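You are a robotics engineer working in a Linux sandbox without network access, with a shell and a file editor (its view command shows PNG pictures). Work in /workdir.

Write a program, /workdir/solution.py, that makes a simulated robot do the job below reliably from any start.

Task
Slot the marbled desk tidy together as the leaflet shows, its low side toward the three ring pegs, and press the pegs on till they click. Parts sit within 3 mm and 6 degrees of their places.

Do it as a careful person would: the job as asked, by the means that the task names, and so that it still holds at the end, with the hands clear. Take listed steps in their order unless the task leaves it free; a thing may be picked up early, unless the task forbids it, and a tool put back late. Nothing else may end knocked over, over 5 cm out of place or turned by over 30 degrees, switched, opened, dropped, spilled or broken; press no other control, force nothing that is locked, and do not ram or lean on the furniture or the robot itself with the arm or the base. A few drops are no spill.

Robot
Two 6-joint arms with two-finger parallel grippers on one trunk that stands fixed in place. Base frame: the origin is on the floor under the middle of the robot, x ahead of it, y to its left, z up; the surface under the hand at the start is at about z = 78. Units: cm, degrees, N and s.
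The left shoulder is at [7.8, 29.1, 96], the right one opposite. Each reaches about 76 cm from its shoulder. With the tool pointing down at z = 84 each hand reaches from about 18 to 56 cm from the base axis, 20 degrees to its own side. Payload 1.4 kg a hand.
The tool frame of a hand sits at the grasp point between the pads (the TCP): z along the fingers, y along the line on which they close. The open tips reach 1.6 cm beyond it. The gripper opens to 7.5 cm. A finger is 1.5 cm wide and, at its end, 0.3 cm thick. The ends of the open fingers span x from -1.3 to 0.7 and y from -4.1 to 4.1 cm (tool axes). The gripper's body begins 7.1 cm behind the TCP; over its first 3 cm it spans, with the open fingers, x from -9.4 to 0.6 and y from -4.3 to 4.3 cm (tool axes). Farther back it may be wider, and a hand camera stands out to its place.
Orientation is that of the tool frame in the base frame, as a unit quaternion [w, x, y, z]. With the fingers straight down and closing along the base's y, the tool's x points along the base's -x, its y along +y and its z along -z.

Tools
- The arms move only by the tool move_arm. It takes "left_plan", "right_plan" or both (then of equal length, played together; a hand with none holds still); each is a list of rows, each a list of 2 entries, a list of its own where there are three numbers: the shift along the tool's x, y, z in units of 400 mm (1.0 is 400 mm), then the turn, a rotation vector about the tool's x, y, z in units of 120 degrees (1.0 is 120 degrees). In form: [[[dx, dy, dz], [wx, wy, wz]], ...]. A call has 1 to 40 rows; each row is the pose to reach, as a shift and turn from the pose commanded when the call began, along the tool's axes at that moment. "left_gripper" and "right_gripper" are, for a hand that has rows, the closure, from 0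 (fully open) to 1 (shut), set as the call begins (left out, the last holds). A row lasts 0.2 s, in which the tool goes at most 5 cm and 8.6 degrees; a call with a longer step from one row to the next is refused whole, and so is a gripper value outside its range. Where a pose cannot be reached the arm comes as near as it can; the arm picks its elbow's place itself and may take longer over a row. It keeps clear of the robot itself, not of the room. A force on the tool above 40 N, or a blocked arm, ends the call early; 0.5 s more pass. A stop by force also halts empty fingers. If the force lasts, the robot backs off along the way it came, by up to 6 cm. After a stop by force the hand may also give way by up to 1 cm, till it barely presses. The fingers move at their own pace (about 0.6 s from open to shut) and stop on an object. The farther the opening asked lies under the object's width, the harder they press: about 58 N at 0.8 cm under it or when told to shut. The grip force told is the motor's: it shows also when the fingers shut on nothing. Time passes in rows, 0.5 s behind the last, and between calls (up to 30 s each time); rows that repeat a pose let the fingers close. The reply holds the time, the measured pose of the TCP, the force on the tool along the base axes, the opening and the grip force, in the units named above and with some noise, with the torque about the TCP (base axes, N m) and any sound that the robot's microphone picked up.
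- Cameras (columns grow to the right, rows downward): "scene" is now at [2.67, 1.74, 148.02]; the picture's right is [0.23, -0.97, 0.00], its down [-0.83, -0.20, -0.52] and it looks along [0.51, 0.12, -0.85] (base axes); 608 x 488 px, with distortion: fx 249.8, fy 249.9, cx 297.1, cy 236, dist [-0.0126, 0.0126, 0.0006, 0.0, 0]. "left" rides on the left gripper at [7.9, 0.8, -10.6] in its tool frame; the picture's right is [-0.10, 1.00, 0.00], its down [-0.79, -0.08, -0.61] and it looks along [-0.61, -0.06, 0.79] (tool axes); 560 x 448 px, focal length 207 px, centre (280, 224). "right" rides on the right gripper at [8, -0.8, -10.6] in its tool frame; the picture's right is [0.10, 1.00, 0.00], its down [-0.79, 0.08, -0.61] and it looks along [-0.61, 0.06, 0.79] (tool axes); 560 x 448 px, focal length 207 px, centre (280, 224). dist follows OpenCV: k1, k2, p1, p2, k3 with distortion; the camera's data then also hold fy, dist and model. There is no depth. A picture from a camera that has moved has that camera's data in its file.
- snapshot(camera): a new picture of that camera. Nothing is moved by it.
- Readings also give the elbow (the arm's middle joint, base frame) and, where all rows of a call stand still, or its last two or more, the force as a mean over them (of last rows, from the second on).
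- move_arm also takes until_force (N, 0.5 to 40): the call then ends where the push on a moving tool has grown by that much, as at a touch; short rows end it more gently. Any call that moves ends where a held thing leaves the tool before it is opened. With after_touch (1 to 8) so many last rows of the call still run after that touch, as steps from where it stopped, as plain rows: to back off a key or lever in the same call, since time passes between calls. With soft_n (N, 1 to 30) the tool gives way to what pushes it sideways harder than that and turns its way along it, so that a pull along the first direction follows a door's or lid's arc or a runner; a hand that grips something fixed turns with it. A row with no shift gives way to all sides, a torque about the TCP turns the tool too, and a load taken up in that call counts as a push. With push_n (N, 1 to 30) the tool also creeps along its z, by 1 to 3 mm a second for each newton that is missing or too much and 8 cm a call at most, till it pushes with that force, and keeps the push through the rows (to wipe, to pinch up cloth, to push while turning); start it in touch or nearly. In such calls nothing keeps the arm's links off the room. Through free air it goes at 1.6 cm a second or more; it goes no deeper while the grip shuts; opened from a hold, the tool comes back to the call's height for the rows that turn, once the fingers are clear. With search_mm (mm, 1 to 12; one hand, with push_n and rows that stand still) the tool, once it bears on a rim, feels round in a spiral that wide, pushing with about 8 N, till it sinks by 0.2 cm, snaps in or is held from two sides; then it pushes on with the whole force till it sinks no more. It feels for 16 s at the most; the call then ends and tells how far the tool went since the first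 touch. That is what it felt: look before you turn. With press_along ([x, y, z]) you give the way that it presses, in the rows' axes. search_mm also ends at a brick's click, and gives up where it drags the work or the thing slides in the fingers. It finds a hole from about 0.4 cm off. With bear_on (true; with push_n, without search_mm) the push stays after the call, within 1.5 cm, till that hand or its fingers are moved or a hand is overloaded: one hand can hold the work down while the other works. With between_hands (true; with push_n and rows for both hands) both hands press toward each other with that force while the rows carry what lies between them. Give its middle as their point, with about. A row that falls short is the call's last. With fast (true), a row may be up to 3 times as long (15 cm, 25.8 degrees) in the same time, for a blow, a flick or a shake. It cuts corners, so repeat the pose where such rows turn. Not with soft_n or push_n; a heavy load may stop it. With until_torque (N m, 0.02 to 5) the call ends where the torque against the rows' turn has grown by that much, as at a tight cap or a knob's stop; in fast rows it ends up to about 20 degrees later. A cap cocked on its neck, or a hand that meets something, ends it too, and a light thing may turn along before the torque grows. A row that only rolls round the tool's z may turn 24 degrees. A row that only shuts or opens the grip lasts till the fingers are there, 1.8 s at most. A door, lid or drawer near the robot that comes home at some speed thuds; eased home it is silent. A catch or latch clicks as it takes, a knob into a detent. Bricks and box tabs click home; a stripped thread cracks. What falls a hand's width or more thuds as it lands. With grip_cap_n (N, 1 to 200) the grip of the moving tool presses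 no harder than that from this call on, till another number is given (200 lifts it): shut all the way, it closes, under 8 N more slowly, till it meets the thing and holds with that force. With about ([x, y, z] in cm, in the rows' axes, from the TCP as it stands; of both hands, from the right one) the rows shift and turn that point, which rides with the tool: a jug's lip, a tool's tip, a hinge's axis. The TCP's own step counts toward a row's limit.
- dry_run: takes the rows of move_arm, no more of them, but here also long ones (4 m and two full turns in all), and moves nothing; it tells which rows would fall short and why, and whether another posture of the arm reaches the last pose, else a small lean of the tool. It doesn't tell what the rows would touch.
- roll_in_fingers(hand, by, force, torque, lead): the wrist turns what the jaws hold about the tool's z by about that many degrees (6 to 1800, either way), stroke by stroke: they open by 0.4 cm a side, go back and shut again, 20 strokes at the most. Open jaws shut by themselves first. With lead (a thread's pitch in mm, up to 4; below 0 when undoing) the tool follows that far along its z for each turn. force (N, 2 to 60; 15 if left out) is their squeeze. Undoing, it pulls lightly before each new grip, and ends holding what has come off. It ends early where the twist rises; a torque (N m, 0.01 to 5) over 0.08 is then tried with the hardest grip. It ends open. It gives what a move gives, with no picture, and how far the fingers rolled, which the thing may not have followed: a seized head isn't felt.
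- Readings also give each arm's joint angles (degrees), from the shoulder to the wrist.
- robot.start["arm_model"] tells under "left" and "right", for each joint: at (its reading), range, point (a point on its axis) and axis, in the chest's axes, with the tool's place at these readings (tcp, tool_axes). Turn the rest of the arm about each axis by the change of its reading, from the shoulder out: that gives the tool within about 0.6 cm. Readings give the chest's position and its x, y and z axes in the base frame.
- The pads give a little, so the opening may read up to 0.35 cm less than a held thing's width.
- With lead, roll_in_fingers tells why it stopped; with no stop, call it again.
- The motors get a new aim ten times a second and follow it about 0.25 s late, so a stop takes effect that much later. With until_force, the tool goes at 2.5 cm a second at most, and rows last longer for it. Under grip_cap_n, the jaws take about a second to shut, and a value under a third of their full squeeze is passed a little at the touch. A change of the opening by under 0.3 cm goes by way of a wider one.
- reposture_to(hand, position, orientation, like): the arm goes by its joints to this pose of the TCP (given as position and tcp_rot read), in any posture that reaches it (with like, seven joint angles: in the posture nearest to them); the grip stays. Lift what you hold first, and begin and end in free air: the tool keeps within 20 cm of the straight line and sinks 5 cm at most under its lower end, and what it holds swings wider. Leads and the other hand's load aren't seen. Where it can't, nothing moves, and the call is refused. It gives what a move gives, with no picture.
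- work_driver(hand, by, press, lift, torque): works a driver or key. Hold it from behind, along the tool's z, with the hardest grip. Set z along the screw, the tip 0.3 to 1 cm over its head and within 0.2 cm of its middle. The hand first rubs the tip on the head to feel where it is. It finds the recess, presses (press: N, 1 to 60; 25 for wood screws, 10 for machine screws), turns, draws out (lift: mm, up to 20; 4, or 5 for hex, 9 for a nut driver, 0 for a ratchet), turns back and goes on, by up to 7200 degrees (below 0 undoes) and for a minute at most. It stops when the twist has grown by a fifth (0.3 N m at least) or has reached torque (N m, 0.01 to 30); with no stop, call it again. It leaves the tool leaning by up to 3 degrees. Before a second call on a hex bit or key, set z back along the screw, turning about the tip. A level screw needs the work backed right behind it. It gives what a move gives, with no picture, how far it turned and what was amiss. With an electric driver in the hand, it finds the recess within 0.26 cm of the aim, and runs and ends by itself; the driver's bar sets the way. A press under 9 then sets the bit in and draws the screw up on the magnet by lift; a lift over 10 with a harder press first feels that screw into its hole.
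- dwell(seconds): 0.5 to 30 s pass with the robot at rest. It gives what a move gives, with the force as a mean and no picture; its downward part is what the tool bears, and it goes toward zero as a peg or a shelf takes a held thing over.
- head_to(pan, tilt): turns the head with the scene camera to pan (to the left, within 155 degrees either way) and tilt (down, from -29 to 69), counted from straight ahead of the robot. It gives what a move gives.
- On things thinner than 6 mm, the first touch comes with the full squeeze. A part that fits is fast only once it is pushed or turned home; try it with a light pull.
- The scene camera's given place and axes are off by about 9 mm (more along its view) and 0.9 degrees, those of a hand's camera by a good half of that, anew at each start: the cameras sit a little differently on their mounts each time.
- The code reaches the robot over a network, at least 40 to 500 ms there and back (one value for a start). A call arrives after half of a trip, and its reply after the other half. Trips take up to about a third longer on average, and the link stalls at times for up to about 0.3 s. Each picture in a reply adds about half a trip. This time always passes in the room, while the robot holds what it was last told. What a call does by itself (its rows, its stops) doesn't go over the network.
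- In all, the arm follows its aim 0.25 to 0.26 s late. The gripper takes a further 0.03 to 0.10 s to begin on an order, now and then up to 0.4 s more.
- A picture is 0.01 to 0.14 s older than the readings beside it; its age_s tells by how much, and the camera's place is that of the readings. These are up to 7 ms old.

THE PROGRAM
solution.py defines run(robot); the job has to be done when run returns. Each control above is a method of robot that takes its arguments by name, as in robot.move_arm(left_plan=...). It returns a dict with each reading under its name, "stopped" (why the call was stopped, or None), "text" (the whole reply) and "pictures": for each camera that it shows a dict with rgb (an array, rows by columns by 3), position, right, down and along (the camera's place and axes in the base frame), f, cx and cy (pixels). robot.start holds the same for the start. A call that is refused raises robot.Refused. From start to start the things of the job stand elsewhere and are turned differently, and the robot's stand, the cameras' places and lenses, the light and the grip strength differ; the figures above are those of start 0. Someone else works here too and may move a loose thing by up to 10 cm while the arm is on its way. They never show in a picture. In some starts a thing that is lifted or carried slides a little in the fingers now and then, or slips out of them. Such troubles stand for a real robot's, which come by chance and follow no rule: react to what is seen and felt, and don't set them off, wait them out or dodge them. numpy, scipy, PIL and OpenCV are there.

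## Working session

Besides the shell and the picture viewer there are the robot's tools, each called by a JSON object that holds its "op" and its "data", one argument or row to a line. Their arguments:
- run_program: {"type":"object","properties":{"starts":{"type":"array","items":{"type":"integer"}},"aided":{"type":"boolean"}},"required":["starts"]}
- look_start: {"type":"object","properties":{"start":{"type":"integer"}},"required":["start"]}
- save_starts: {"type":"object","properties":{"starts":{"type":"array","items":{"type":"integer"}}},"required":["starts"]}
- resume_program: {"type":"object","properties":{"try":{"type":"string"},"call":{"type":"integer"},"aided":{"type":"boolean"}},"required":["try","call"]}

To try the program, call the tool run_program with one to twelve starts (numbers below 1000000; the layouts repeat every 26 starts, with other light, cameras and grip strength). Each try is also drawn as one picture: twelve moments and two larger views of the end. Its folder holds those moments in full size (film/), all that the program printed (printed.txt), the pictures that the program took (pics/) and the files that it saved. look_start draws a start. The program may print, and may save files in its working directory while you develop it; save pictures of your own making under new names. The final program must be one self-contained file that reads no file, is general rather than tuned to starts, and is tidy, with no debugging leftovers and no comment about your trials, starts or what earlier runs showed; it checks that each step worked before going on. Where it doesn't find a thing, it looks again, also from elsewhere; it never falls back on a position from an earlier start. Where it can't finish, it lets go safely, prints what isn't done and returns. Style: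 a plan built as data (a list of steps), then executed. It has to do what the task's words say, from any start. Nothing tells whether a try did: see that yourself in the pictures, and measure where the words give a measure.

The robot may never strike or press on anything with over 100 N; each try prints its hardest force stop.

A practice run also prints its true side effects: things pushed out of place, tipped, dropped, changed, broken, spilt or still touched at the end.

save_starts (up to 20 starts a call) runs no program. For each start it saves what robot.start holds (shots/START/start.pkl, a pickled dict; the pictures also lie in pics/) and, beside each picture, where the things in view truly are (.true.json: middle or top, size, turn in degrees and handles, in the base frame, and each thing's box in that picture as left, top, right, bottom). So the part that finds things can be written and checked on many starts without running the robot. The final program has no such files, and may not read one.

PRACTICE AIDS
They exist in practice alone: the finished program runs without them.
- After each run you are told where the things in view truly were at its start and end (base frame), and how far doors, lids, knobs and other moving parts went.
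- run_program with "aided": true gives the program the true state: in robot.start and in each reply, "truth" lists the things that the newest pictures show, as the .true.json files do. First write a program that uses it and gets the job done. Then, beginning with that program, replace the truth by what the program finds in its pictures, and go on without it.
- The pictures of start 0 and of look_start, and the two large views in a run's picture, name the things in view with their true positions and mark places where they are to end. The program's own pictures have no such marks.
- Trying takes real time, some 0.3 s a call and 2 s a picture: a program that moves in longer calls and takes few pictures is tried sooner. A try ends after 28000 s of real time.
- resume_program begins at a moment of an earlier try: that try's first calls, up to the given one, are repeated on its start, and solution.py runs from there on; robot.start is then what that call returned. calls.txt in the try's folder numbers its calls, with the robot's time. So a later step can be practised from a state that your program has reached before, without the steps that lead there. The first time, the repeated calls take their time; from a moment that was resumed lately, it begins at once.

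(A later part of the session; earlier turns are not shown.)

```bash
cd /workdir && cat dev/p7_*.py dev/p9_*.py dev/hooks.py
```

```text
# ---------------------------------------------------------------- the base and the panels

CLEAR = 88.8                                  # a carried panel's lower edge passes over all panels at this height
PANEL_OPENING = 2.2
LAND = 4.2 - SLOT                             # between two grooves
TILTS = (25, 30, 35, 40, 45)


def holds_of(panel, flipped):
    """Ways to hold a panel by its upper edge, the handiest first; flipped, the fingers point to its -x."""
    way, heading = (-1, 180) if flipped else (1, 0)
    if panel.colour == "teal":
        x, depth = (-2.15, 0.2) if flipped else (-2.45, 0.4)
        return [hand((x, 0, HEIGHT["teal"] + x * CROSS_SLOPE - depth), heading, tilt) for tilt in TILTS]
    return [hand((way * x, 0, HEIGHT[panel.colour] - 0.9), heading, tilt) for x in (0.2, -2.0) for tilt in TILTS]


def flipped(panel):
    """Whether a panel stands in the rack, or is held, with its +x toward the robot."""
    return (panel.place[0, 0] < 0) != isinstance(panel.on, Arm)


class Panels(Bench):
    def long_panel(self, colour):
        return next(panel for panel in self.world.panels if panel.colour == colour)

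    def seated(self, part, seat):
        """Notes that a part now belongs to the base."""
        self.world.put(part, self.base, seat, SLOTTED)
        taken = [other.place[0, 3] for other in self.world.pegs if other.on is self.base]
        self.base.shape = base_shape([colour for colour in GROOVE_Y if self.long_panel(colour).on is not self.base],
                                     [x for x in STUD_X if all(abs(x - other) > 1 for other in taken)])

    def base_way(self, turned):
        """The base's poses as it is slid to its working place and turned there by so many degrees."""
        start = self.base.frame
        there = pose((*self.home(), start[2, 3]), start[:3, :3])
        return [start] + [there @ spin(z=part * turned) for part in (0, 0.25, 0.5, 0.75, 1)]

    def turn_base(self, facing):
        """Turns the base till its high side points that many degrees left of the arm's own direction."""
        arm, world, yellow = self.left, self.world, self.long_panel("yellow")
        if yellow.on is self.base:
            holds = [yellow.place @ hand((0, 0, HEIGHT["yellow"] - depth), heading, tilt) @ shift(x=0.2)
                     for depth, tilt, heading in grid([0.6, 0.1], [10, 20, 30], [0, 180])]
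            holds = [hold for hold in holds if world.clearance(self.base.frame @ hold, PANEL_OPENING, yellow) > 0.2]
        else:
            lands = [-0.9] if world.parts_on(self.base) else [-0.9, 3.3]
            holds = [hand((0, y, -0.5), heading, tilt) @ shift(z=-TIP) for tilt, y, heading in grid([0, 15, 30], lands, [0, 180])]
        for _ in range(5):
            due = wrap(arm.bearing(self.home()) + facing - 90 - yaw_of(self.base.frame))
            if abs(due) < 8 and np.linalg.norm(self.base.frame[:2, 3] - self.home()) < 3:
                return
            turned, hold = first(((turned, hold) for turned in (due, due - 360 * np.sign(due), due / 2, 0) for hold in holds
                                  if abs(turned) < 200 and arm.room(lifted(self.base.frame @ hold, 3), *straight(
                                      [frame @ hold for frame in self.base_way(turned)], 8)) > ROOM), "the base is out of reach")
            note("turn", due, turned)
            if yellow.on is self.base:
                self.close_on(arm, yellow, inv(yellow.place) @ hold)
            else:
                self.grip_base(hold)
            world.loosen(self.base)
            self.look(arm, self.base)
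            held = inv(self.base.frame) @ arm.tool
            try:
                arm.trace([frame @ held for frame in straight(self.base_way(turned), 1.2)])
            finally:
                now = arm.tool @ inv(held)
                world.put(self.base, None, flat(*now[:2, 3], TABLE + BASE_HEIGHT, yaw_of(now)), GUESSED)
            note("turned", arm.opening, arm.squeeze, arm.force)
            arm.grip(PANEL_OPENING if yellow.on is self.base else LAND + 0.3)
            arm.line(lifted(arm.tool, 3))
            self.look(arm, self.base)
        raise Trouble("the base does not follow the hand")

    def grip_base(self, hold):
        """Sets the fingertips into two grooves and closes them on the land between."""
        arm = self.left
        over = lambda height: lifted(self.base.frame @ hold, height)
        self.travel(arm, over(3), opening=LAND + 0.3)
        for height in (3, 0.9):
            self.look(arm, self.base)
            arm.line(over(height))
        self.look(arm, self.base)
        arm.settle(over(0.8), (0.3, 0.05, 0.15))
        arm.line(over(0), pace=0.4)
        self.close(arm, LAND, LAND - 0.6)

    def close_on(self, arm, panel, hold):
        """Closes the fingers on a standing panel."""
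        stand = panel.on
        self.travel(arm, panel.frame @ hold, opening=PANEL_OPENING)
        self.look(arm, stand)
        arm.line(panel.frame @ hold @ shift(z=-3.5))
        self.look(arm, stand)
        arm.line(panel.frame @ hold, pace=1.0)
        self.look(arm, stand)
        arm.settle(panel.frame @ hold, (0.15, 0.06, 0.15))
        self.close(arm, THICK)

    def way_out(self, arm, frame, hold):
        """The tool's poses from a panel's place to above all panels, or None."""
        tool = frame @ hold
        back = -unit(tool[:3, 2] * (1, 1, 0))
        for by in (0, 3, 6, 9, 12):
            way = [tool, lifted(tool, 2.8), pose(back * by + (0, 0, CLEAR - frame[2, 3])) @ tool]
            if arm.room(*way) > ROOM:
                return way
        return None

    def hold_for(self, arm, panel, frames):
        """A hold with which the arm reaches a panel at all of these poses and above them, or None."""
        return next((hold for hold in holds_of(panel, flipped(panel))
                     if all(self.way_out(arm, frame, hold) for frame in frames)), None)

    def pick(self, arm, panel, hold):
        way = self.way_out(arm, panel.frame, hold)
        self.close_on(arm, panel, hold)
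        self.world.loosen(self.rack)
        self.look(arm, self.rack)
        held = inv(panel.frame) @ arm.tool
        heading = np.arctan2(-hold[0, 1], hold[1, 1]) / RAD
        hold = hand(held[:3, 3] * (1, 0, 1), heading, np.arcsin(-held[2, 0]) / RAD)
        moves = [pose(tool[:3, 3] - way[0][:3, 3]) @ panel.frame @ hold for tool in way]
        self.world.put(panel, arm, inv(hold), spread(0.05, 0.05, 0.05, 0.2, 0.3, 0.2))
        arm.line(moves[1], pace=1.0)
        arm.line(moves[2])

    def let_go(self, arm, panel):
        """Opens the hand on a panel that has been put somewhere, and looks whether it stands there."""
        self.world.loosen(panel.on)
        arm.grip(PANEL_OPENING)
        arm.line(lifted(arm.tool, 2.5), pace=1.0)
        self.rise(arm)
        picture = self.look(arm, panel.on)
        guess, _, doubt = self.world.expect(picture, panel)
        found = search(picture, self.world.body(panel), guess, doubt + spread(0.1, 0, 0.1, 4, 1, 0), self.world.others(picture, panel))
        note("INSPECT", panel.name, "%.2f" % found.share, found.count, six_of(inv(guess) @ found.frame))
        overlay(picture, found, "insp")

    def free_slots(self, panel):
        taken = [part.place[1, 3] for part in self.world.parts_on(self.rack)]
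        return [flat(0, y, 0, 180 * flipped(panel)) for y in RACK_Y if all(abs(y - other) > 2 for other in taken)]

    def fetch(self, panel, seat, facing):
        """Gets a panel into the left hand, so that the hand reaches its seat with it."""
        arm = self.left
        self.survey()
        if panel.on is arm and self.way_out(arm, self.base.frame @ seat, inv(panel.place)):
            return
        if isinstance(panel.on, Arm):
            self.shelve(panel.on, panel)
        if panel.on is not self.rack:
            raise Trouble(f"the {panel.name} is lost")
        self.turn_base(facing)
        if self.hold_for(arm, panel, [panel.frame, self.base.frame @ seat]) is None:
            self.ferry(panel)
        hold = self.hold_for(arm, panel, [panel.frame, self.base.frame @ seat])
        if hold is None:
            raise Trouble(f"the {panel.name} is out of reach")
        note("hold", six_of(hold))
        self.pick(arm, panel, hold)

    def ferry(self, panel):
        """The right hand moves a panel to a slot of the rack that is nearer to the left one."""
        holds = (self.hold_for(self.right, panel, [panel.frame, self.rack.frame @ place]) for place in self.free_slots(panel)
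                 if self.hold_for(self.left, panel, [self.rack.frame @ place]) is not None)
        hold = first((hold for hold in holds if hold is not None), f"the {panel.name} is out of reach")
        self.park(self.left)
        self.pick(self.right, panel, hold)
        self.shelve(self.right, panel)

    def shelve(self, arm, panel):
        """Stands the panel that a hand holds in the leftmost free slot of the rack that it reaches."""
        place, way = first(((place, way) for place in self.free_slots(panel)
                            if (way := self.way_out(arm, self.rack.frame @ place, inv(panel.place)))), "no slot is within reach")
        tool = lambda z, pitch=0: self.rack.frame @ place @ shift(z=z) @ spin(y=pitch) @ inv(panel.place)
        miss = lambda: six_of(inv(self.rack.frame @ place) @ panel.frame)
        pitch = -4 if flipped(panel) else 4
        arm.line(way[2])
        self.look(arm, self.rack)
        for _ in range(4):
            arm.line(tool(2.7, pitch))
            self.look(arm, self.rack)
            arm.settle(tool(2.55, pitch), (0.3, 0.04, 0.2))
            note("HOVER", miss())
            arm.line(tool(1.8, pitch), tool(1.3), pace=0.2)
            self.world.loosen(self.rack)
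            self.look(arm, self.rack)
            note("RAILS", miss(), arm.force)
            if miss()[2] < 1.6:
                break
        else:
            raise Trouble(f"the {panel.name} does not go between the rails")
        arm.line(tool(-0.1), pace=0.4)
        note("down", miss(), arm.force)
        self.world.put(panel, self.rack, place, SLOTTED)
        self.let_go(arm, panel)
        if arm is self.right:
            self.park(arm)

    def fit_long(self, colour, facing):
        """Sets a long panel's far corner into its groove, slides it to the groove's end and lowers the rest."""
        arm, panel = self.left, self.long_panel(colour)
        if panel.on is self.base:
            return
        seat = flat(0, GROOVE_Y[colour], -GROOVE_DEPTH, 180)
        self.fetch(panel, seat, facing)
        miss = lambda: six_of(shift(-LONG_HALF) @ inv(self.base.frame @ seat) @ panel.frame @ shift(LONG_HALF))
        corner = lambda x, z, pitch: (self.base.frame @ seat @ shift(LONG_HALF + x, 0, z) @ spin(y=pitch)
                                      @ shift(-LONG_HALF) @ inv(panel.place))
        arm.line(self.way_out(arm, self.base.frame @ seat, inv(panel.place))[2])
        self.look(arm, self.base)
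        for _ in range(4):
            arm.line(corner(-0.5, 1.1, 4))
            self.look(arm, self.base)
            for _ in range(4):
                arm.line(corner(-0.5, 0.8, 4))
                if abs(miss()[1]) < 0.04:
                    break
            note("HOVER", miss())
            arm.line(corner(-0.5, 0, 4), pace=0.2)
            self.world.loosen(self.base)
            self.look(arm, self.base)
            note("CORNER", miss(), arm.force)
            if miss()[2] < 0.23:
                arm.line(corner(0.2, 0, 4), corner(0.3, -0.05, 2), corner(0.35, -0.2, 0), pace=0.15)
                self.world.loosen(self.base)
                self.look(arm, self.base)
                note("DOWN", miss(), arm.force)
                if (np.abs(miss()) < (0.5, 0.18, 0.45, 2, 2.2, 0.8)).all():
                    self.seated(panel, seat)
                    return self.let_go(arm, panel)
            arm.line(lifted(arm.tool, 1.5), pace=0.5)
            self.world.loosen(self.base)
        raise Trouble(f"the {panel.name} does not go into its groove")

    def fit_cross(self, slot, x, facing):
        """Slides the cross panel from that slot of the rack down the three long ones."""
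        arm, panel = self.left, self.world.panels[slot]
        if panel.on is self.base:
            return
        seat = flat(x, GROOVE_Y["yellow"], LONG_SLOT_FLOOR - CROSS_SLOT_DEPTH - GROOVE_DEPTH, 90)
        self.fetch(panel, seat, facing)
        tool = lambda z: self.base.frame @ seat @ shift(z=z) @ inv(panel.place)
        miss = lambda: six_of(inv(self.base.frame @ seat) @ panel.frame)
        arm.line(tool(CLEAR - TABLE - BASE_HEIGHT))
        self.look(arm, self.base)
        arm.settle(tool(8.4), tries=2)
        self.look(arm, self.base)
        arm.settle(tool(8.4), (0.15, 0.06, 0.15))
        for height in (5.0, 2.8, 1.5, -0.15):
            arm.line(tool(height), pace=0.4)
            self.world.loosen(self.base)
            self.look(arm, self.base)
            note("down", height, miss(), arm.force)
            if miss()[2] > max(height, 0) + 0.3 or abs(miss()[4]) > 3:
                arm.line(tool(9), pace=0.7)
                raise Trouble(f"the {panel.name} sticks on its way down")
        self.seated(panel, seat)
        self.let_go(arm, panel)


# ---------------------------------------------------------------- the plan

# Which way the base's high side points, from the left arm's own direction: at first so that the hand
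# holds the long panels and the reversed cross panel comfortably, then with the studs toward the robot.
SIDEWAYS, STUDS_NEAR = -135, -25

PLAN = [
    ("find the rack and the base", Job.survey),
    ("stand the blue panel in the back groove", Job.fit_long, "blue", SIDEWAYS),
    ("stand the yellow panel in the middle groove", Job.fit_long, "yellow", SIDEWAYS),
    ("stand the pink panel in the front groove", Job.fit_long, "pink", SIDEWAYS),
    ("slot in the first inner cross panel", Job.fit_cross, 4, 2.2, SIDEWAYS),
    ("slot in the second inner cross panel", Job.fit_cross, 0, -2.2, STUDS_NEAR),
    ("slot in the first outer cross panel", Job.fit_cross, 2, 6.6, STUDS_NEAR),
    ("slot in the second outer cross panel", Job.fit_cross, 6, -6.6, STUDS_NEAR),
    ("press on the first orange peg", Job.fit_peg, 0, STUDS_NEAR),
    ("press on the purple peg", Job.fit_peg, 1, STUDS_NEAR),
    ("press on the second orange peg", Job.fit_peg, 2, STUDS_NEAR),
    ("take the hands away", Job.finish),
]
TRIES = 4


def attempt(job, action, *details):
    """Tells whether the action went through."""
    try:
        action(job, *details)
        return True
    except (Trouble, job.robot.Refused) as trouble:
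        print(f"  {trouble}")
        note("TROUBLE", trouble)
        return False


def carry_out(job, action, *details):
    for _ in range(TRIES):
        if attempt(job, action, *details):
            return True
        attempt(job, Job.recover) or attempt(job, Job.recover)
    return False


def run(robot):
    job = Job(robot)
    for number, (name, action, *details) in enumerate(PLAN):
        if not carry_out(job, action, *details):
            print("Not done: " + "; ".join(step[0] for step in PLAN[number:-1]))
            return
    print("The desk tidy is built.")


# ---- development hooks
import pickle, time, os
np.set_printoptions(precision=2, suppress=True, linewidth=200)
DBG = {"n": 0, "calls": 0, "t0": time.time(), "log": open("log.txt", "w"), "clock": 0}
def note(*a):
    print("%3d %4.0f" % (DBG["calls"], DBG["clock"]), *a, file=DBG["log"], flush=True)
def overlay(picture, found, tag):
    if not hasattr(picture, "im"):
        picture.im = cv2.resize(np.clip(picture.rgb, 0, 255).astype(np.uint8), None, fx=2, fy=2, interpolation=cv2.INTER_CUBIC)
        picture.n = DBG["calls"]
    px = picture.project(apply(found.frame, found.outline.points))
    for p, h in zip(px, found.hits):
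        cv2.circle(picture.im, tuple(np.rint(((p + .5) * 2 - .5) * 16).astype(int)), 14, (0, 255, 0) if h else (255, 0, 0), -1, cv2.LINE_AA, 4)
    cv2.imwrite("ov%03d.jpg" % picture.n, picture.im[:, :, ::-1], [1, 88])
class Counted:
    def __init__(s, robot): s.r = robot; s.start = robot.start; s.Refused = robot.Refused
    def __getattr__(s, name):
        def call(**k):
            reply = getattr(s.r, name)(**k); DBG["calls"] += 1; DBG["clock"] = reply.get("clock", DBG["clock"]); DBG["last"] = reply
            if name != "snapshot":
                known = ("clock", "stops so far", "left_", "right_", "left joints", "right joints", "chest", "head pan")
                extra = [l[:300] for l in reply["text"].split("\n") if not l.startswith(known)]
                if extra or reply["stopped"]: note("   REPLY", reply["stopped"], extra)
            elif DBG.get("job"):
                b = io.BytesIO(); _P(b).dump((DBG["job"], k["camera"], reply["pictures"][k["camera"]]))
                open("snap%03d.pkz" % DBG["calls"], "wb").write(zlib.compress(b.getvalue(), 1))
            return reply
        return call
import base64, io, traceback, zlib
class _P(pickle.Pickler):
    def persistent_id(s, o):
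        if isinstance(o, Counted): return "robot"
        if isinstance(o, type) and o.__name__ in globals() and globals()[o.__name__] is o and o.__name__ in ("Job", "World", "Arm", "Thing", "Shape"): return o.__name__
class _U(pickle.Unpickler):
    def persistent_load(s, n): return DBG["robot"] if n == "robot" else globals()[n]
RESUME, UPTO = None, 99
def run(robot):
    DBG["robot"] = robot = Counted(robot)
    try:
        first = 0
        if RESUME:
            first, DBG["calls"], job = _U(io.BytesIO(base64.b64decode(RESUME))).load()
            n = len(ERROR_SIZES); job.left.errors, job.right.errors = job.world.errors[:n], job.world.errors[n:2 * n]
        else:
            job = Job(robot)
        DBG["job"] = job
        for i, (name, action, *details) in list(enumerate(PLAN))[first:UPTO]:
            with open("state%02d_%d.pkl" % (i, DBG["calls"]), "wb") as f: _P(f).dump((i, DBG["calls"], job))
            note("=====", i, action.__name__, details)
            if not carry_out(job, action, *details):
                print("NOT DONE", name); note("NOT DONE")
                DBG["robot"].snapshot(camera="scene"); return
        print("done", DBG["calls"])
        with open("state%02d_%d.pkl" % (i + 1, DBG["calls"]), "wb") as f: _P(f).dump((i + 1, DBG["calls"], job))
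    except Exception:
        note(traceback.format_exc()); print(traceback.format_exc()[-600:])
    finally:
        note("real time", time.time() - DBG["t0"], "cpu", time.process_time())
```

```bash
cd /workdir && cat dev/p8_*.py dev/load.py dev/ov.py dev/dbg.py dev/mont.py
```

```text
# ---------------------------------------------------------------- the pegs

PEG_OPENING = 3.0
LYING = shift(-PEG_HEIGHT / 2, 0, PEG_RADIUS) @ spin(y=90)
HEADINGS = (0, -25, 25, -50, 50, -75, 75, -100, 100)      # from the arm's own direction
STUD_TILTS = (30, 25, 35, 20, 40)
LOW_TILTS = (-33, 43)                         # beyond these, the gripper or its camera meets the table


def peg_hold(tilt):
    """The tool in a peg's frame, with the middle of the fingertips on the peg."""
    return hand((0, 0, 1.2), 0, tilt) @ shift(z=-0.95)


def standing(frame):
    return frame[2, 2] > 0.7


class Job(Panels):
    def level_at(self, point):
        on_board = (np.abs(apply(inv(self.rack.frame), (*point[:2], TABLE))[:2]) < BOARD_HALF).all()
        return TABLE + BOARD_HEIGHT * on_board

    def patches(self, picture, colour):
        """Places where the picture shows a patch of that colour and of a peg's size, the likeliest first."""
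        like = picture.likeness(colour) * picture.free
        _, labels, stats, pixels = cv2.connectedComponentsWithStats((like > 0.5).astype(np.uint8))
        found = []
        for label in np.flatnonzero(stats[:, cv2.CC_STAT_AREA] > 3)[1:]:
            point = picture.on_level(pixels[label], TABLE + 1.5)[0]
            point = picture.on_level(pixels[label], self.level_at(point) + PEG_HEIGHT / 2)[0]
            area = stats[label, cv2.CC_STAT_AREA] * (apply(inv(picture.camera), point)[2] / picture.f[0]) ** 2
            x, y, _ = apply(inv(self.rack.frame), point)
            fitted = any(np.linalg.norm(apply(inv(peg.frame), point)[:2]) < 2 for peg in self.world.parts_on(self.base)
                         if peg in self.world.pegs)
            if 0.4 < area < 9 and -25 < x < 26 and -35 < y < 48 and not fitted:
                strange = abs(np.log(area / 3.5)) + max(0, abs(x) - 15.5) / 2 + max(0, abs(y) - 21) / 10
                found.append((strange - like[labels == label].mean(), point))
        note("patches", colour, [(round(s, 2), p[:2]) for s, p in sorted(found, key=lambda f: f[0])])
        return [point for _, point in sorted(found, key=lambda f: f[0])]

    def make_out(self, picture, peg, near):
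        """Fits a standing or lying peg to a patch near that place; tells whether there is one."""
        points = sorted(self.patches(picture, peg.colour), key=lambda point: np.linalg.norm(point - near))
        for point in [point for point in points if np.linalg.norm(point - near) < 12][:3]:
            spot = lambda yaw: flat(*point[:2], self.level_at(point), yaw)
            places = [spot(0)] + [spot(yaw) @ LYING for yaw in range(0, 360, 30)]
            if self.world.choose(picture, peg, places, spread(0.3, 0.3, 0.05, 0.3, 0.3, 10), 0.7, 12):
                return True
        return False

    def use(self, arm):
        self.park(self.right if arm is self.left else self.left)
        return arm

    def find_peg(self, peg):
        """Looks for patches of its colour from above, and then at each of them from close by."""
        for camera, aside in (("scene", (0, 0)), ("right", (0, 18)), ("left", (0, -18)), ("left", (0, 0)), ("scene", (-7, 0))):
            for arm in (self.left, self.right):
                self.park(arm, aside if camera in ("scene", arm.side) else (0, 0))
            picture = self.world.picture(camera)
            if not self.world.see(picture, self.rack) and camera == "scene":
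                self.find_rack()
            for point in self.patches(picture, peg.colour)[:4]:
                views = ((arm, view) for arm, tilt in ((self.left, 25), (self.right, 15), (self.right, 35), (self.left, 40))
                         if arm.room(view := hand(point, arm.bearing(point), tilt) @ shift(z=-8), view @ shift(z=8)) > ROOM)
                for arm, view in list(views)[:1]:
                    self.travel(self.use(arm), view, opening=PEG_OPENING + 1)
                    if self.world.clearance(view, PEG_OPENING + 1) > 1.5:
                        arm.line(view)
                    close = self.world.picture(arm.side)
                    self.world.see(close, self.rack)
                    if self.make_out(close, peg, point):
                        return
        raise Trouble(f"the {peg.name} is not to be seen")

    def free(self, arm, tool, peg):
        """Whether the open hand can come down to that pose and go up again."""
        return (all(self.world.clearance(lifted(tool, by), PEG_OPENING, peg) > 0.2 for by in (0, 1, 2.5))
                and arm.room(tool, lifted(tool, 3)) > ROOM and self.above(arm, tool) is not None)

    def grasps(self, arm, peg, frame, tilts):
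        """Ways to take a peg that has this pose: its frame turned about its axis, the tilt of the hold, and the tool."""
        if standing(frame):
            bearing = arm.bearing(frame[:3, 3])
            ways = [(flat(*frame[:3, 3], bearing + heading), tilt, 0) for heading in HEADINGS for tilt in tilts]
        else:
            level = flat(*frame[:3, 3], np.arctan2(frame[1, 2], frame[0, 2]) / RAD) @ spin(y=90)
            ways = [(level @ spin(z=180 * (tilt < 0)), tilt, 0.15) for tilt in tilts]
        for turned, tilt, higher in ways:
            tool = lifted(turned @ peg_hold(tilt), higher)
            if self.free(arm, tool, peg):
                yield turned, tilt, tool

    def spots(self, peg):
        """Free places on the near side of the rack's board."""
        others = [other.frame[:3, 3] for other in self.world.pegs if other.known and other is not peg]
        points = [apply(self.rack.frame, (-7.2, y, 0)) for y in (12, 6, 0, -6)]
        return [point for point in points if all(np.linalg.norm(point - other) > 5 for other in others)]

    def stands(self, arm, peg, tilt):
        """Poses, upright or leaning a little, in which that hold can set a peg down for the left hand."""
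        lean = tilt - np.clip(tilt, *LOW_TILTS)
        for point in self.spots(peg):
            if abs(lean) < 22 and any(self.grasps(self.left, peg, pose(point), STUD_TILTS[:1])):
                for heading in HEADINGS:
                    frame = lifted(flat(*point, arm.bearing(point) + heading), abs(lean) * RAD * PEG_RADIUS) @ spin(y=lean)
                    if self.free(arm, frame @ peg_hold(tilt), peg):
                        yield frame

    def lays(self, arm, peg, tilt):
        """Poses in which that hold can lay a peg down, so that a hand can then stand it up."""
        for point in self.spots(peg):
            for yaw in range(0, 360, 30):
                frame = flat(*point, yaw) @ LYING @ spin(z=180 * (tilt < 0))
                if self.free(arm, lifted(frame @ peg_hold(tilt), 0.15), peg) and any(self.ways_to_stand(peg, frame)):
                    yield frame

    def ways_to_stand(self, peg, frame):
        for arm in (self.left, self.right):
            for turned, tilt, tool in self.grasps(arm, peg, frame, (20, 35, 5) if standing(frame) else (-47, 57, -54, 63)):
                for target in self.stands(arm, peg, tilt):
                    yield arm, turned, tool, target

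    def ways_to_lay(self, peg, frame):
        for arm in (self.right, self.left):
            for turned, tilt, tool in self.grasps(arm, peg, frame, (90, -90, -70, 110, -55, 125)):
                for target in self.lays(arm, peg, tilt):
                    yield arm, turned, tool, target

    def take_peg(self, arm, peg, turned, tool):
        world = self.world
        origin = peg.frame[:3, 3]
        follow = lambda frame: pose(peg.frame[:3, 3] - origin) @ frame
        self.travel(self.use(arm), tool, opening=PEG_OPENING)
        for height in (5, 2.5, 0, None):
            picture = world.picture(arm.side)
            world.see(picture, self.rack)
            if not world.see(picture, peg, 0.55, 8):
                peg.place = None
                raise Trouble(f"the {peg.name} is not where it was")
            if height is not None:
                arm.line(lifted(follow(tool), height), pace=1.0 + height / 4)
        arm.settle(follow(tool), tries=3)
        self.close(arm, 2 * PEG_RADIUS)
        held = inv(arm.tool) @ follow(turned)
        held[1, 3] = 0
        world.put(peg, arm, held, spread(0.05, 0.03, 0.05, 0.3, 0.5, 0.01))
        arm.line(lifted(arm.tool, 3), pace=1.0)

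    def set_peg(self, arm, peg, target):
        """Sets the held peg down on the rack's board."""
        world = self.world
        place = inv(self.rack.frame) @ target
        tool = lambda height: lifted(self.rack.frame @ place, height) @ inv(peg.place)
        self.travel(arm, tool(0))
        for height in (2.5, 0):
            self.look(arm, self.rack)
            arm.line(tool(height), pace=0.3 + height / 2)
        arm.grip(PEG_OPENING)
        near, peg.on, peg.place = peg.frame[:3, 3], None, None
        arm.line(lifted(arm.tool, 3), pace=1.0)
        self.make_out(world.picture(arm.side), peg, near)

    def fetch_peg(self, peg, seat):
        """Gets a peg upright into the left hand, by way of the rack's board if it lies or is too far off."""
        for _ in range(5):
            if isinstance(peg.on, Arm):
                arm, tilt = peg.on, np.arctan2(peg.place[2, 0], -peg.place[2, 2]) / RAD
                if arm is self.left and 15 < tilt < 45 and arm.room(self.base.frame @ seat @ inv(peg.place)) > ROOM:
                    return
                self.set_peg(arm, peg, first(chain(self.stands(arm, peg, tilt), self.lays(arm, peg, tilt)), "there is no room for a peg"))
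            if not peg.known:
                self.find_peg(peg)
            tilts = [tilt for tilt in STUD_TILTS if self.left.room(self.base.frame @ seat @ peg_hold(tilt)) > ROOM]
            for turned, _, tool in self.grasps(self.left, peg, peg.frame, tilts if standing(peg.frame) else ()):
                return self.take_peg(self.left, peg, turned, tool)
            ways = chain(self.ways_to_stand(peg, peg.frame), () if standing(peg.frame) else self.ways_to_lay(peg, peg.frame))
            arm, turned, tool, target = first(ways, f"the {peg.name} is out of reach")
            note("relay", arm.side, standing(peg.frame), six_of(tool), six_of(target))
            self.take_peg(arm, peg, turned, tool)
            self.set_peg(arm, peg, target)
        raise Trouble(f"the {peg.name} does not stay standing")

    def fit_peg(self, number, facing):
        """Sets a peg on its stud and presses it till it clicks."""
        arm, world, peg = self.left, self.world, self.world.pegs[number]
        if peg.on is self.base:
            return
        seat = flat(STUD_X[number], STUD_Y, 0.1, 90)
        self.survey()
        if not self.held(arm):
            self.turn_base(facing)
        self.fetch_peg(peg, seat)
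        tool = lambda x, z: self.base.frame @ seat @ shift(x, 0, z) @ inv(peg.place)
        miss = lambda: six_of(inv(self.base.frame @ seat) @ peg.frame)
        self.rise(arm)
        arm.swing(tool(-3, 10))
        for x, z in ((-1.5, 4), (0, 1.2)):
            self.look(arm, self.base)
            arm.line(tool(x, z))
        self.look(arm, self.base)
        arm.heard = ""
        for x in (0.1, -0.05, 0.25, 0.1):
            arm.settle(tool(x, 0.9), (0.06, 0.05, 0.06), 4)
            note("hover", miss())
            arm.line(tool(x, -0.15), pace=0.15)
            world.loosen(self.base)
            self.look(arm, self.base)
            note("touch", miss(), arm.force)
            if miss()[2] < 0.33:
                for push in (10, 18, 26):
                    if not arm.heard:
                        arm.send([arm.joints] * 8, push_n=push, press_along=(-arm.tool[2, :3]).tolist())
                        note("pressed", push, miss(), arm.force)
            if arm.heard:
                self.seated(peg, seat)
                world.loosen(self.base)
                arm.grip(PEG_OPENING)
                arm.line(arm.tool @ shift(z=-4), pace=1.0)
                picture = self.look(arm, self.base)
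                world.see(picture, peg, 0.6, 8)
                return
            arm.line(tool(x, 1.2), pace=0.5)
            world.loosen(self.base)
            self.look(arm, self.base)
        raise Trouble(f"the {peg.name} does not click")

    def finish(self):
        for arm in (self.left, self.right):
            self.park(arm)


import glob, json, pickle, zlib, io, time, sys
for f in sorted(glob.glob('dev/p[1-9]_*.py'))+['dev/dbg.py']: exec(compile(open(f).read(),f,'exec'))
np.set_printoptions(precision=2, suppress=True, linewidth=200)
def note(*a): print('   ',*a)
class Fake:
    class Refused(Exception): pass
    def __init__(s,st): s.start=st
def truth(s):
    th={}
    for c in ['scene','left','right']:
        for t in json.load(open(f'shots/{s}/pics/000_{c}.true.json'))['things']: th[(t['name'],tuple(t['centre']))]=t
    return list(th.values())
OV=[]
def overlay(picture, found, tag=''):
    if not hasattr(picture, "im"):
        picture.im = cv2.resize(np.clip(picture.rgb, 0, 255).astype(np.uint8), None, fx=2, fy=2, interpolation=cv2.INTER_CUBIC)
    px = picture.project(apply(found.frame, found.outline.points))
    for p, h in zip(px, found.hits):
        cv2.circle(picture.im, tuple(np.rint(((p + .5) * 2 - .5) * 16).astype(int)), 14, (0, 255, 0) if h else (255, 0, 0), -1, cv2.LINE_AA, 4)
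class _U(pickle.Unpickler):
    def persistent_load(s, n): return Fake(None) if n == "robot" else globals()[n]
def fix(job):
    n = len(ERROR_SIZES); job.left.errors, job.right.errors = job.world.errors[:n], job.world.errors[n:2 * n]
    return job
def snap(run, n):
    job,cam,data=_U(io.BytesIO(zlib.decompress(open(glob.glob(f'runs/{run}*/snap{n:03d}.pkz')[0],'rb').read()))).load()
    fix(job); return job, job.world.picture(cam,data)
def save(pics,crop=None,cols=2,scale=1):
    from PIL import Image
    ims=[Image.fromarray(getattr(p,'im',None) if hasattr(p,'im') else cv2.resize(np.clip(p.rgb,0,255).astype(np.uint8),None,fx=2,fy=2)) for p in pics]
    if crop: ims=[i.crop(crop) for i in ims]
    ims=[i.resize((int(i.width*scale),int(i.height*scale))) for i in ims]
    w=max(i.width for i in ims);h=max(i.height for i in ims)
    M=Image.new('RGB',(w*min(cols,len(ims)),h*((len(ims)+cols-1)//cols)))
    for k,i in enumerate(ims): M.paste(i,((k%cols)*w,(k//cols)*h))
    M.save('pics/a.png')
import sys; sys.path.insert(0,'dev')
from mont import mont
import glob
run=glob.glob('runs/'+sys.argv[1]+'*')[0]
kw=eval('dict('+(sys.argv[3] if len(sys.argv)>3 else '')+')')
mont([f'{run}/ov{int(n):03d}.jpg' for n in sys.argv[2].split(',')],'pics/a.png',**kw)
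import pickle,glob,sys,time,json
np.set_printoptions(precision=2, suppress=True, linewidth=170)
def draw(pic,body,frame,others=(),fitres=None,scale=2,im=None,col=(255,0,0),crop=None):
    if im is None: im=cv2.resize(np.clip(pic.rgb,0,255).astype(np.uint8),None,fx=scale,fy=scale,interpolation=cv2.INTER_CUBIC)
    o=fitres.outline if fitres is not None else Outline(pic,body,frame,others)
    px=pic.project(apply(frame,o.points))
    for i,p in enumerate(px):
        c=col if fitres is None else ((0,255,0) if fitres.hits[i] else (255,0,0))
        cv2.circle(im,tuple(np.rint(((p+.5)*scale-.5)*16).astype(int)),16,c,-1,cv2.LINE_AA,4)
    return im
def show(ims,cols=2,name='pics/a.png'):
    h=max(i.shape[0] for i in ims);w=max(i.shape[1] for i in ims)
    M=np.zeros((h*((len(ims)+cols-1)//cols),w*min(cols,len(ims)),3),np.uint8)
    for k,i in enumerate(ims): M[k//cols*h:k//cols*h+i.shape[0],k%cols*w:k%cols*w+i.shape[1]]=i
    cv2.imwrite(name,M[:,:,::-1])
import sys,glob
from PIL import Image
import numpy as np
def mont(files,out,cols=3,scale=1,rot=False,crop=None):
    ims=[Image.open(f).convert('RGB') for f in files]
    if crop: ims=[i.crop(crop) for i in ims]
    if rot: ims=[i.rotate(180) for i in ims]
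    ims=[i.resize((int(i.width*scale),int(i.height*scale)),Image.BICUBIC) for i in ims]
    w=max(i.width for i in ims);h=max(i.height for i in ims)
    M=Image.new('RGB',(w*min(cols,len(ims)),h*((len(ims)+cols-1)//cols)))
    for k,i in enumerate(ims): M.paste(i,((k%cols)*w,(k//cols)*h))
    M.save(out)
if __name__=='__main__':
    f=[x for x in sorted(glob.glob(sys.argv[1]+'/pics/*.png')) if '/000_' not in x]
    kw=eval('dict('+(sys.argv[3] if len(sys.argv)>3 else '')+')')
    f=eval('f['+(sys.argv[2] if len(sys.argv)>2 else ':')+']'); print([x.split('/')[-1] for x in f])
    mont(f,'pics/a.png',**kw)
```

```bash
cd /workdir && cut -c1-170 runs/018_start14/log.txt | head -150
```

```text
  0    0 ===== 0 survey []
  2    2 choose scene rack [('0.71', 130), ('0.69', 126), ('0.71', 130), ('0.23', 57), ('0.72', 132), ('0.70', 127)] [ 41.25 -11.    78.9 ] 0.0
  3    2 see left rack 0.74 228 [-0.87 -1.26  0.06 -0.69  1.34 -2.73]
  3    2 choose left base [('0.90', 129), ('0.52', 109), ('0.90', 129), ('0.90', 129), ('0.61', 89), ('0.38', 60)] [42.26 21.65 79.5 ] 165.0
  3    2 ===== 1 fit_long ['blue', -135]
  3    2 turn -44.825868183004786 -44.825868183004786
  5   12 see left base 0.97 355 [-0.15 -0.23 -0.06 -0.32  0.24  0.05]
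  7   14 see left base 0.97 436 [-0.07  0.03 -0.02  0.07 -0.   -0.02]
  9   16 see left base 0.97 457 [-0.03  0.03 -0.05  0.01  0.03 -0.01]
 11   19 gripped 3.58 56.8 [0.4 0.4 0.8]
 12   19 see left base 0.97 427 [-0.01  0.07  0.06 -0.03  0.01 -0.13]
 13   24 turned 3.58 56.5 [ 7.8 -2.3  2.7]
 16   27 see left base 0.98 443 [ 0.05  0.03  0.09  0.2  -0.17 -2.05]
 16   27 hold [  0.2   0.    7.8   0.  155.    0. ]
 19   33 see left rack 0.76 490 [ 0.02  0.    0.1  -0.02 -0.23 -0.14]
 21   35 see left rack 0.74 484 [ 0.12  0.16 -0.   -0.01  0.02  0.2 ]
 23   37 see left rack 0.64 429 [ 0.05  0.03  0.   -0.03 -0.05  0.02]
 26   41 gripped 0.41 56.6 [-2.6  2.5 -1. ]
 27   41 see left rack 0.63 392 [-0.05 -0.03  0.04 -0.04  0.02 -0.05]
 31   47 see left base 1.00 291 [-0.15  0.02 -0.22  0.24  0.02  0.12]
 31   47 held blue panel 0.41 65 12 24 [ 0.2   0.03 -0.03 -0.14 -1.79 -0.47]
 33   50 see left base 0.99 362 [-0.13  0.06 -0.07  0.02 -0.05 -0.02]
 33   50 held blue panel 0.31 49 11 24 [ 0.18 -0.03 -0.03 -0.85 -1.46 -0.4 ]
 37   54 HOVER [-0.34  0.15  0.93  0.31  3.72  0.1 ]
 39   56 see left base 1.00 366 [ 0.36  0.08 -0.44  0.4  -0.3   0.14]
 39   56 held blue panel 0.38 59 13 24 [-0.05 -0.1  -0.01 -0.77  0.34  0.09]
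 39   56 CORNER [-0.32 -0.09  0.9  -0.13  4.    0.09] [-1.8  0.1 24.6]
 42   59 see left base 0.91 376 [-0.28 -0.14  0.29 -0.24  0.05  0.16]
 42   59 held blue panel 0.46 72 14 24 [ 0.01 -0.01 -0.01 -0.11 -0.12 -0.04]
 45   62 HOVER [-0.55 -0.04  0.87 -0.12  4.02  0.12]
 47   64 see left base 0.95 376 [ 0.45  0.26 -0.57  0.49 -0.32 -0.2 ]
 47   64 held blue panel 0.39 61 10 24 [-0.02 -0.04 -0.01 -0.33  0.09  0.03]
 47   64 CORNER [-0.49 -0.08  0.8  -0.1   4.39  0.37] [-1.9  1.4 27.1]
 50   67 see left base 0.89 366 [-0.41 -0.29  0.43 -0.41  0.11  0.3 ]
 50   67 held blue panel 0.41 64 9 24 [ 0.01 -0.01 -0.   -0.02 -0.06  0.02]
 53   71 HOVER [-0.57 -0.02  0.87 -0.03  3.85  0.03]
 55   72 see left base 0.88 368 [ 0.54  0.28 -0.6   0.54 -0.33 -0.29]
 55   72 held blue panel 0.40 62 9 24 [-0.   -0.03 -0.   -0.16  0.    0.  ]
 55   72 CORNER [-0.43 -0.12  0.77 -0.09  4.45  0.25] [-3.5  0.3 27.1]
 58   76 see left base 0.88 361 [-0.45 -0.29  0.48 -0.45  0.17  0.34]
 58   76 held blue panel 0.42 65 12 24 [-0.02  0.01 -0.01  0.02  0.19  0.07]
 59   77 HOVER [-0.5  -0.02  0.9  -0.2   4.08 -0.04]
 61   79 see left base 0.88 367 [ 0.44  0.27 -0.57  0.45 -0.31 -0.23]
 61   79 held blue panel 0.41 64 8 24 [-0.04 -0.03 -0.   -0.2   0.25  0.1 ]
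 61   79 CORNER [-0.45 -0.12  0.78 -0.34  4.34  0.15] [-1.3 -1.4 26.4]
 62   81 TROUBLE the blue panel does not go into its groove
 66   85 see left base 0.95 286 [-0.6  -0.3   0.24 -0.17  0.27  0.18]
 66   85 held blue panel 0.40 63 9 24 [-0.16  0.05  0.02  0.27  1.3   0.11]
 68   88 see left base 0.98 359 [-0.17  0.23  0.09 -0.12  0.2  -0.32]
 68   88 held blue panel 0.32 51 6 24 [-0.01 -0.   -0.01 -0.07  0.03  0.09]
 72   92 HOVER [-0.39  0.18  0.86  0.43  3.87 -0.04]
 74   94 see left base 0.97 356 [ 0.5   0.45 -0.76  0.69 -0.38 -0.32]
 74   94 held blue panel 0.39 61 7 24 [-0.01 -0.03 -0.01 -0.25 -0.02  0.04]
 74   94 CORNER [-0.2   0.31  1.2   0.71  3.81  0.48] [-3.2  2.3 37. ]
 77   97 see left base 0.99 360 [-0.28 -0.17  0.32 -0.23  0.05  0.23]
 77   97 held blue panel 0.36 57 11 24 [-0.01  0.03  0.    0.15  0.07  0.11]
 81  101 HOVER [-0.42  0.05  0.85  0.07  3.99 -0.07]
 82  103    REPLY stopped in row 4 (left hand): the force on the tool passed its limit at 46 N (the readings are from after the stop); the commanded pose is now the measu
 82  103 TROUBLE the left arm was stopped (stopped in row 4 (left hand): the force on the tool passed its limit at 46 N (the readings are from after the stop); the comman
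 83  104    REPLY None ['stops so far: 1, the hardest at 46 N']
 84  106    REPLY None ['stops so far: 1, the hardest at 46 N']
 85  106    REPLY None ['stops so far: 1, the hardest at 46 N']
 86  108    REPLY None ['stops so far: 1, the hardest at 46 N']
 87  108 see left base 0.90 302 [-0.19 -0.44  0.13 -0.3   0.25  0.22]
 87  108 held blue panel 0.39 61 11 24 [ 0.35  0.04 -0.03  0.4  -3.    0.14]
 88  110    REPLY None ['stops so far: 1, the hardest at 46 N']
 89  110 see left base 0.99 361 [-0.15  0.06  0.08 -0.15  0.09 -0.14]
 89  110 held blue panel 0.40 62 7 22 [ 0.06  0.04  0.    0.26 -0.45 -0.04]
 90  112    REPLY None ['stops so far: 1, the hardest at 46 N']
 91  112    REPLY None ['stops so far: 1, the hardest at 46 N']
 92  113    REPLY None ['stops so far: 1, the hardest at 46 N']
 93  114    REPLY None ['stops so far: 1, the hardest at 46 N']
 93  114 HOVER [-0.57  0.27  0.85  0.31  4.07  0.25]
 94  116    REPLY stopped in row 5 (left hand): the force on the tool passed its limit at 43 N (the readings are from after the stop); the commanded pose is now the measu
 94  116 TROUBLE the left arm was stopped (stopped in row 5 (left hand): the force on the tool passed its limit at 43 N (the readings are from after the stop); the comman
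 95  117    REPLY None ['stops so far: 2, the hardest at 46 N']
 96  119    REPLY None ['stops so far: 2, the hardest at 46 N']
 97  120    REPLY None ['stops so far: 2, the hardest at 46 N']
 98  121    REPLY None ['stops so far: 2, the hardest at 46 N']
 99  121 see left base 0.99 287 [-0.06 -0.18 -0.05 -0.07  0.08  0.15]
 99  121 held blue panel 0.34 52 11 24 [ 0.19  0.02 -0.01  0.14 -1.59 -0.2 ]
100  124    REPLY None ['stops so far: 2, the hardest at 46 N']
101  124 see left base 0.99 359 [-0.13  0.06  0.12 -0.13  0.12 -0.14]
101  124 held blue panel 0.36 56 10 24 [ 0.03 -0.03 -0.   -0.12 -0.21 -0.07]
102  125    REPLY None ['stops so far: 2, the hardest at 46 N']
103  126    REPLY None ['stops so far: 2, the hardest at 46 N']
104  127    REPLY None ['stops so far: 2, the hardest at 46 N']
105  128    REPLY None ['stops so far: 2, the hardest at 46 N']
105  128 HOVER [-0.6   0.13  0.71  0.28  4.22 -0.01]
106  130    REPLY None ['stops so far: 2, the hardest at 46 N']
107  130 see left base 0.96 344 [ 0.56  0.27 -0.73  0.68 -0.29 -0.01]
107  130 held blue panel 0.39 57 9 24 [ 0.22 -0.01  0.01 -0.01 -1.42 -0.03]
107  130 CORNER [-0.07  0.11  1.28  0.86  2.78  0.04] [-1.5  0.5 38. ]
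108  132    REPLY None ['stops so far: 2, the hardest at 46 N']
109  133    REPLY None ['stops so far: 2, the hardest at 46 N']
110  133 see left base 1.00 357 [-0.29 -0.19  0.22 -0.16 -0.06  0.22]
110  133 held blue panel 0.42 61 11 24 [ 0.05  0.04 -0.    0.26 -0.32  0.04]
111  135    REPLY None ['stops so far: 2, the hardest at 46 N']
112  136    REPLY None ['stops so far: 2, the hardest at 46 N']
112  136 HOVER [-0.33 -0.02  0.94  0.13  3.7  -0.26]
113  137    REPLY stopped in row 3 (left hand): the force on the tool passed its limit at 45 N (the readings are from after the stop); the commanded pose is now the measu
113  137 TROUBLE the left arm was stopped (stopped in row 3 (left hand): the force on the tool passed its limit at 45 N (the readings are from after the stop); the comman
114  138    REPLY None ['stops so far: 3, the hardest at 46 N']
115  140    REPLY None ['stops so far: 3, the hardest at 46 N']
116  141    REPLY None ['stops so far: 3, the hardest at 46 N']
116  141 NOT DONE
117  141 real time 234.92932987213135 cpu 21.565615421
```

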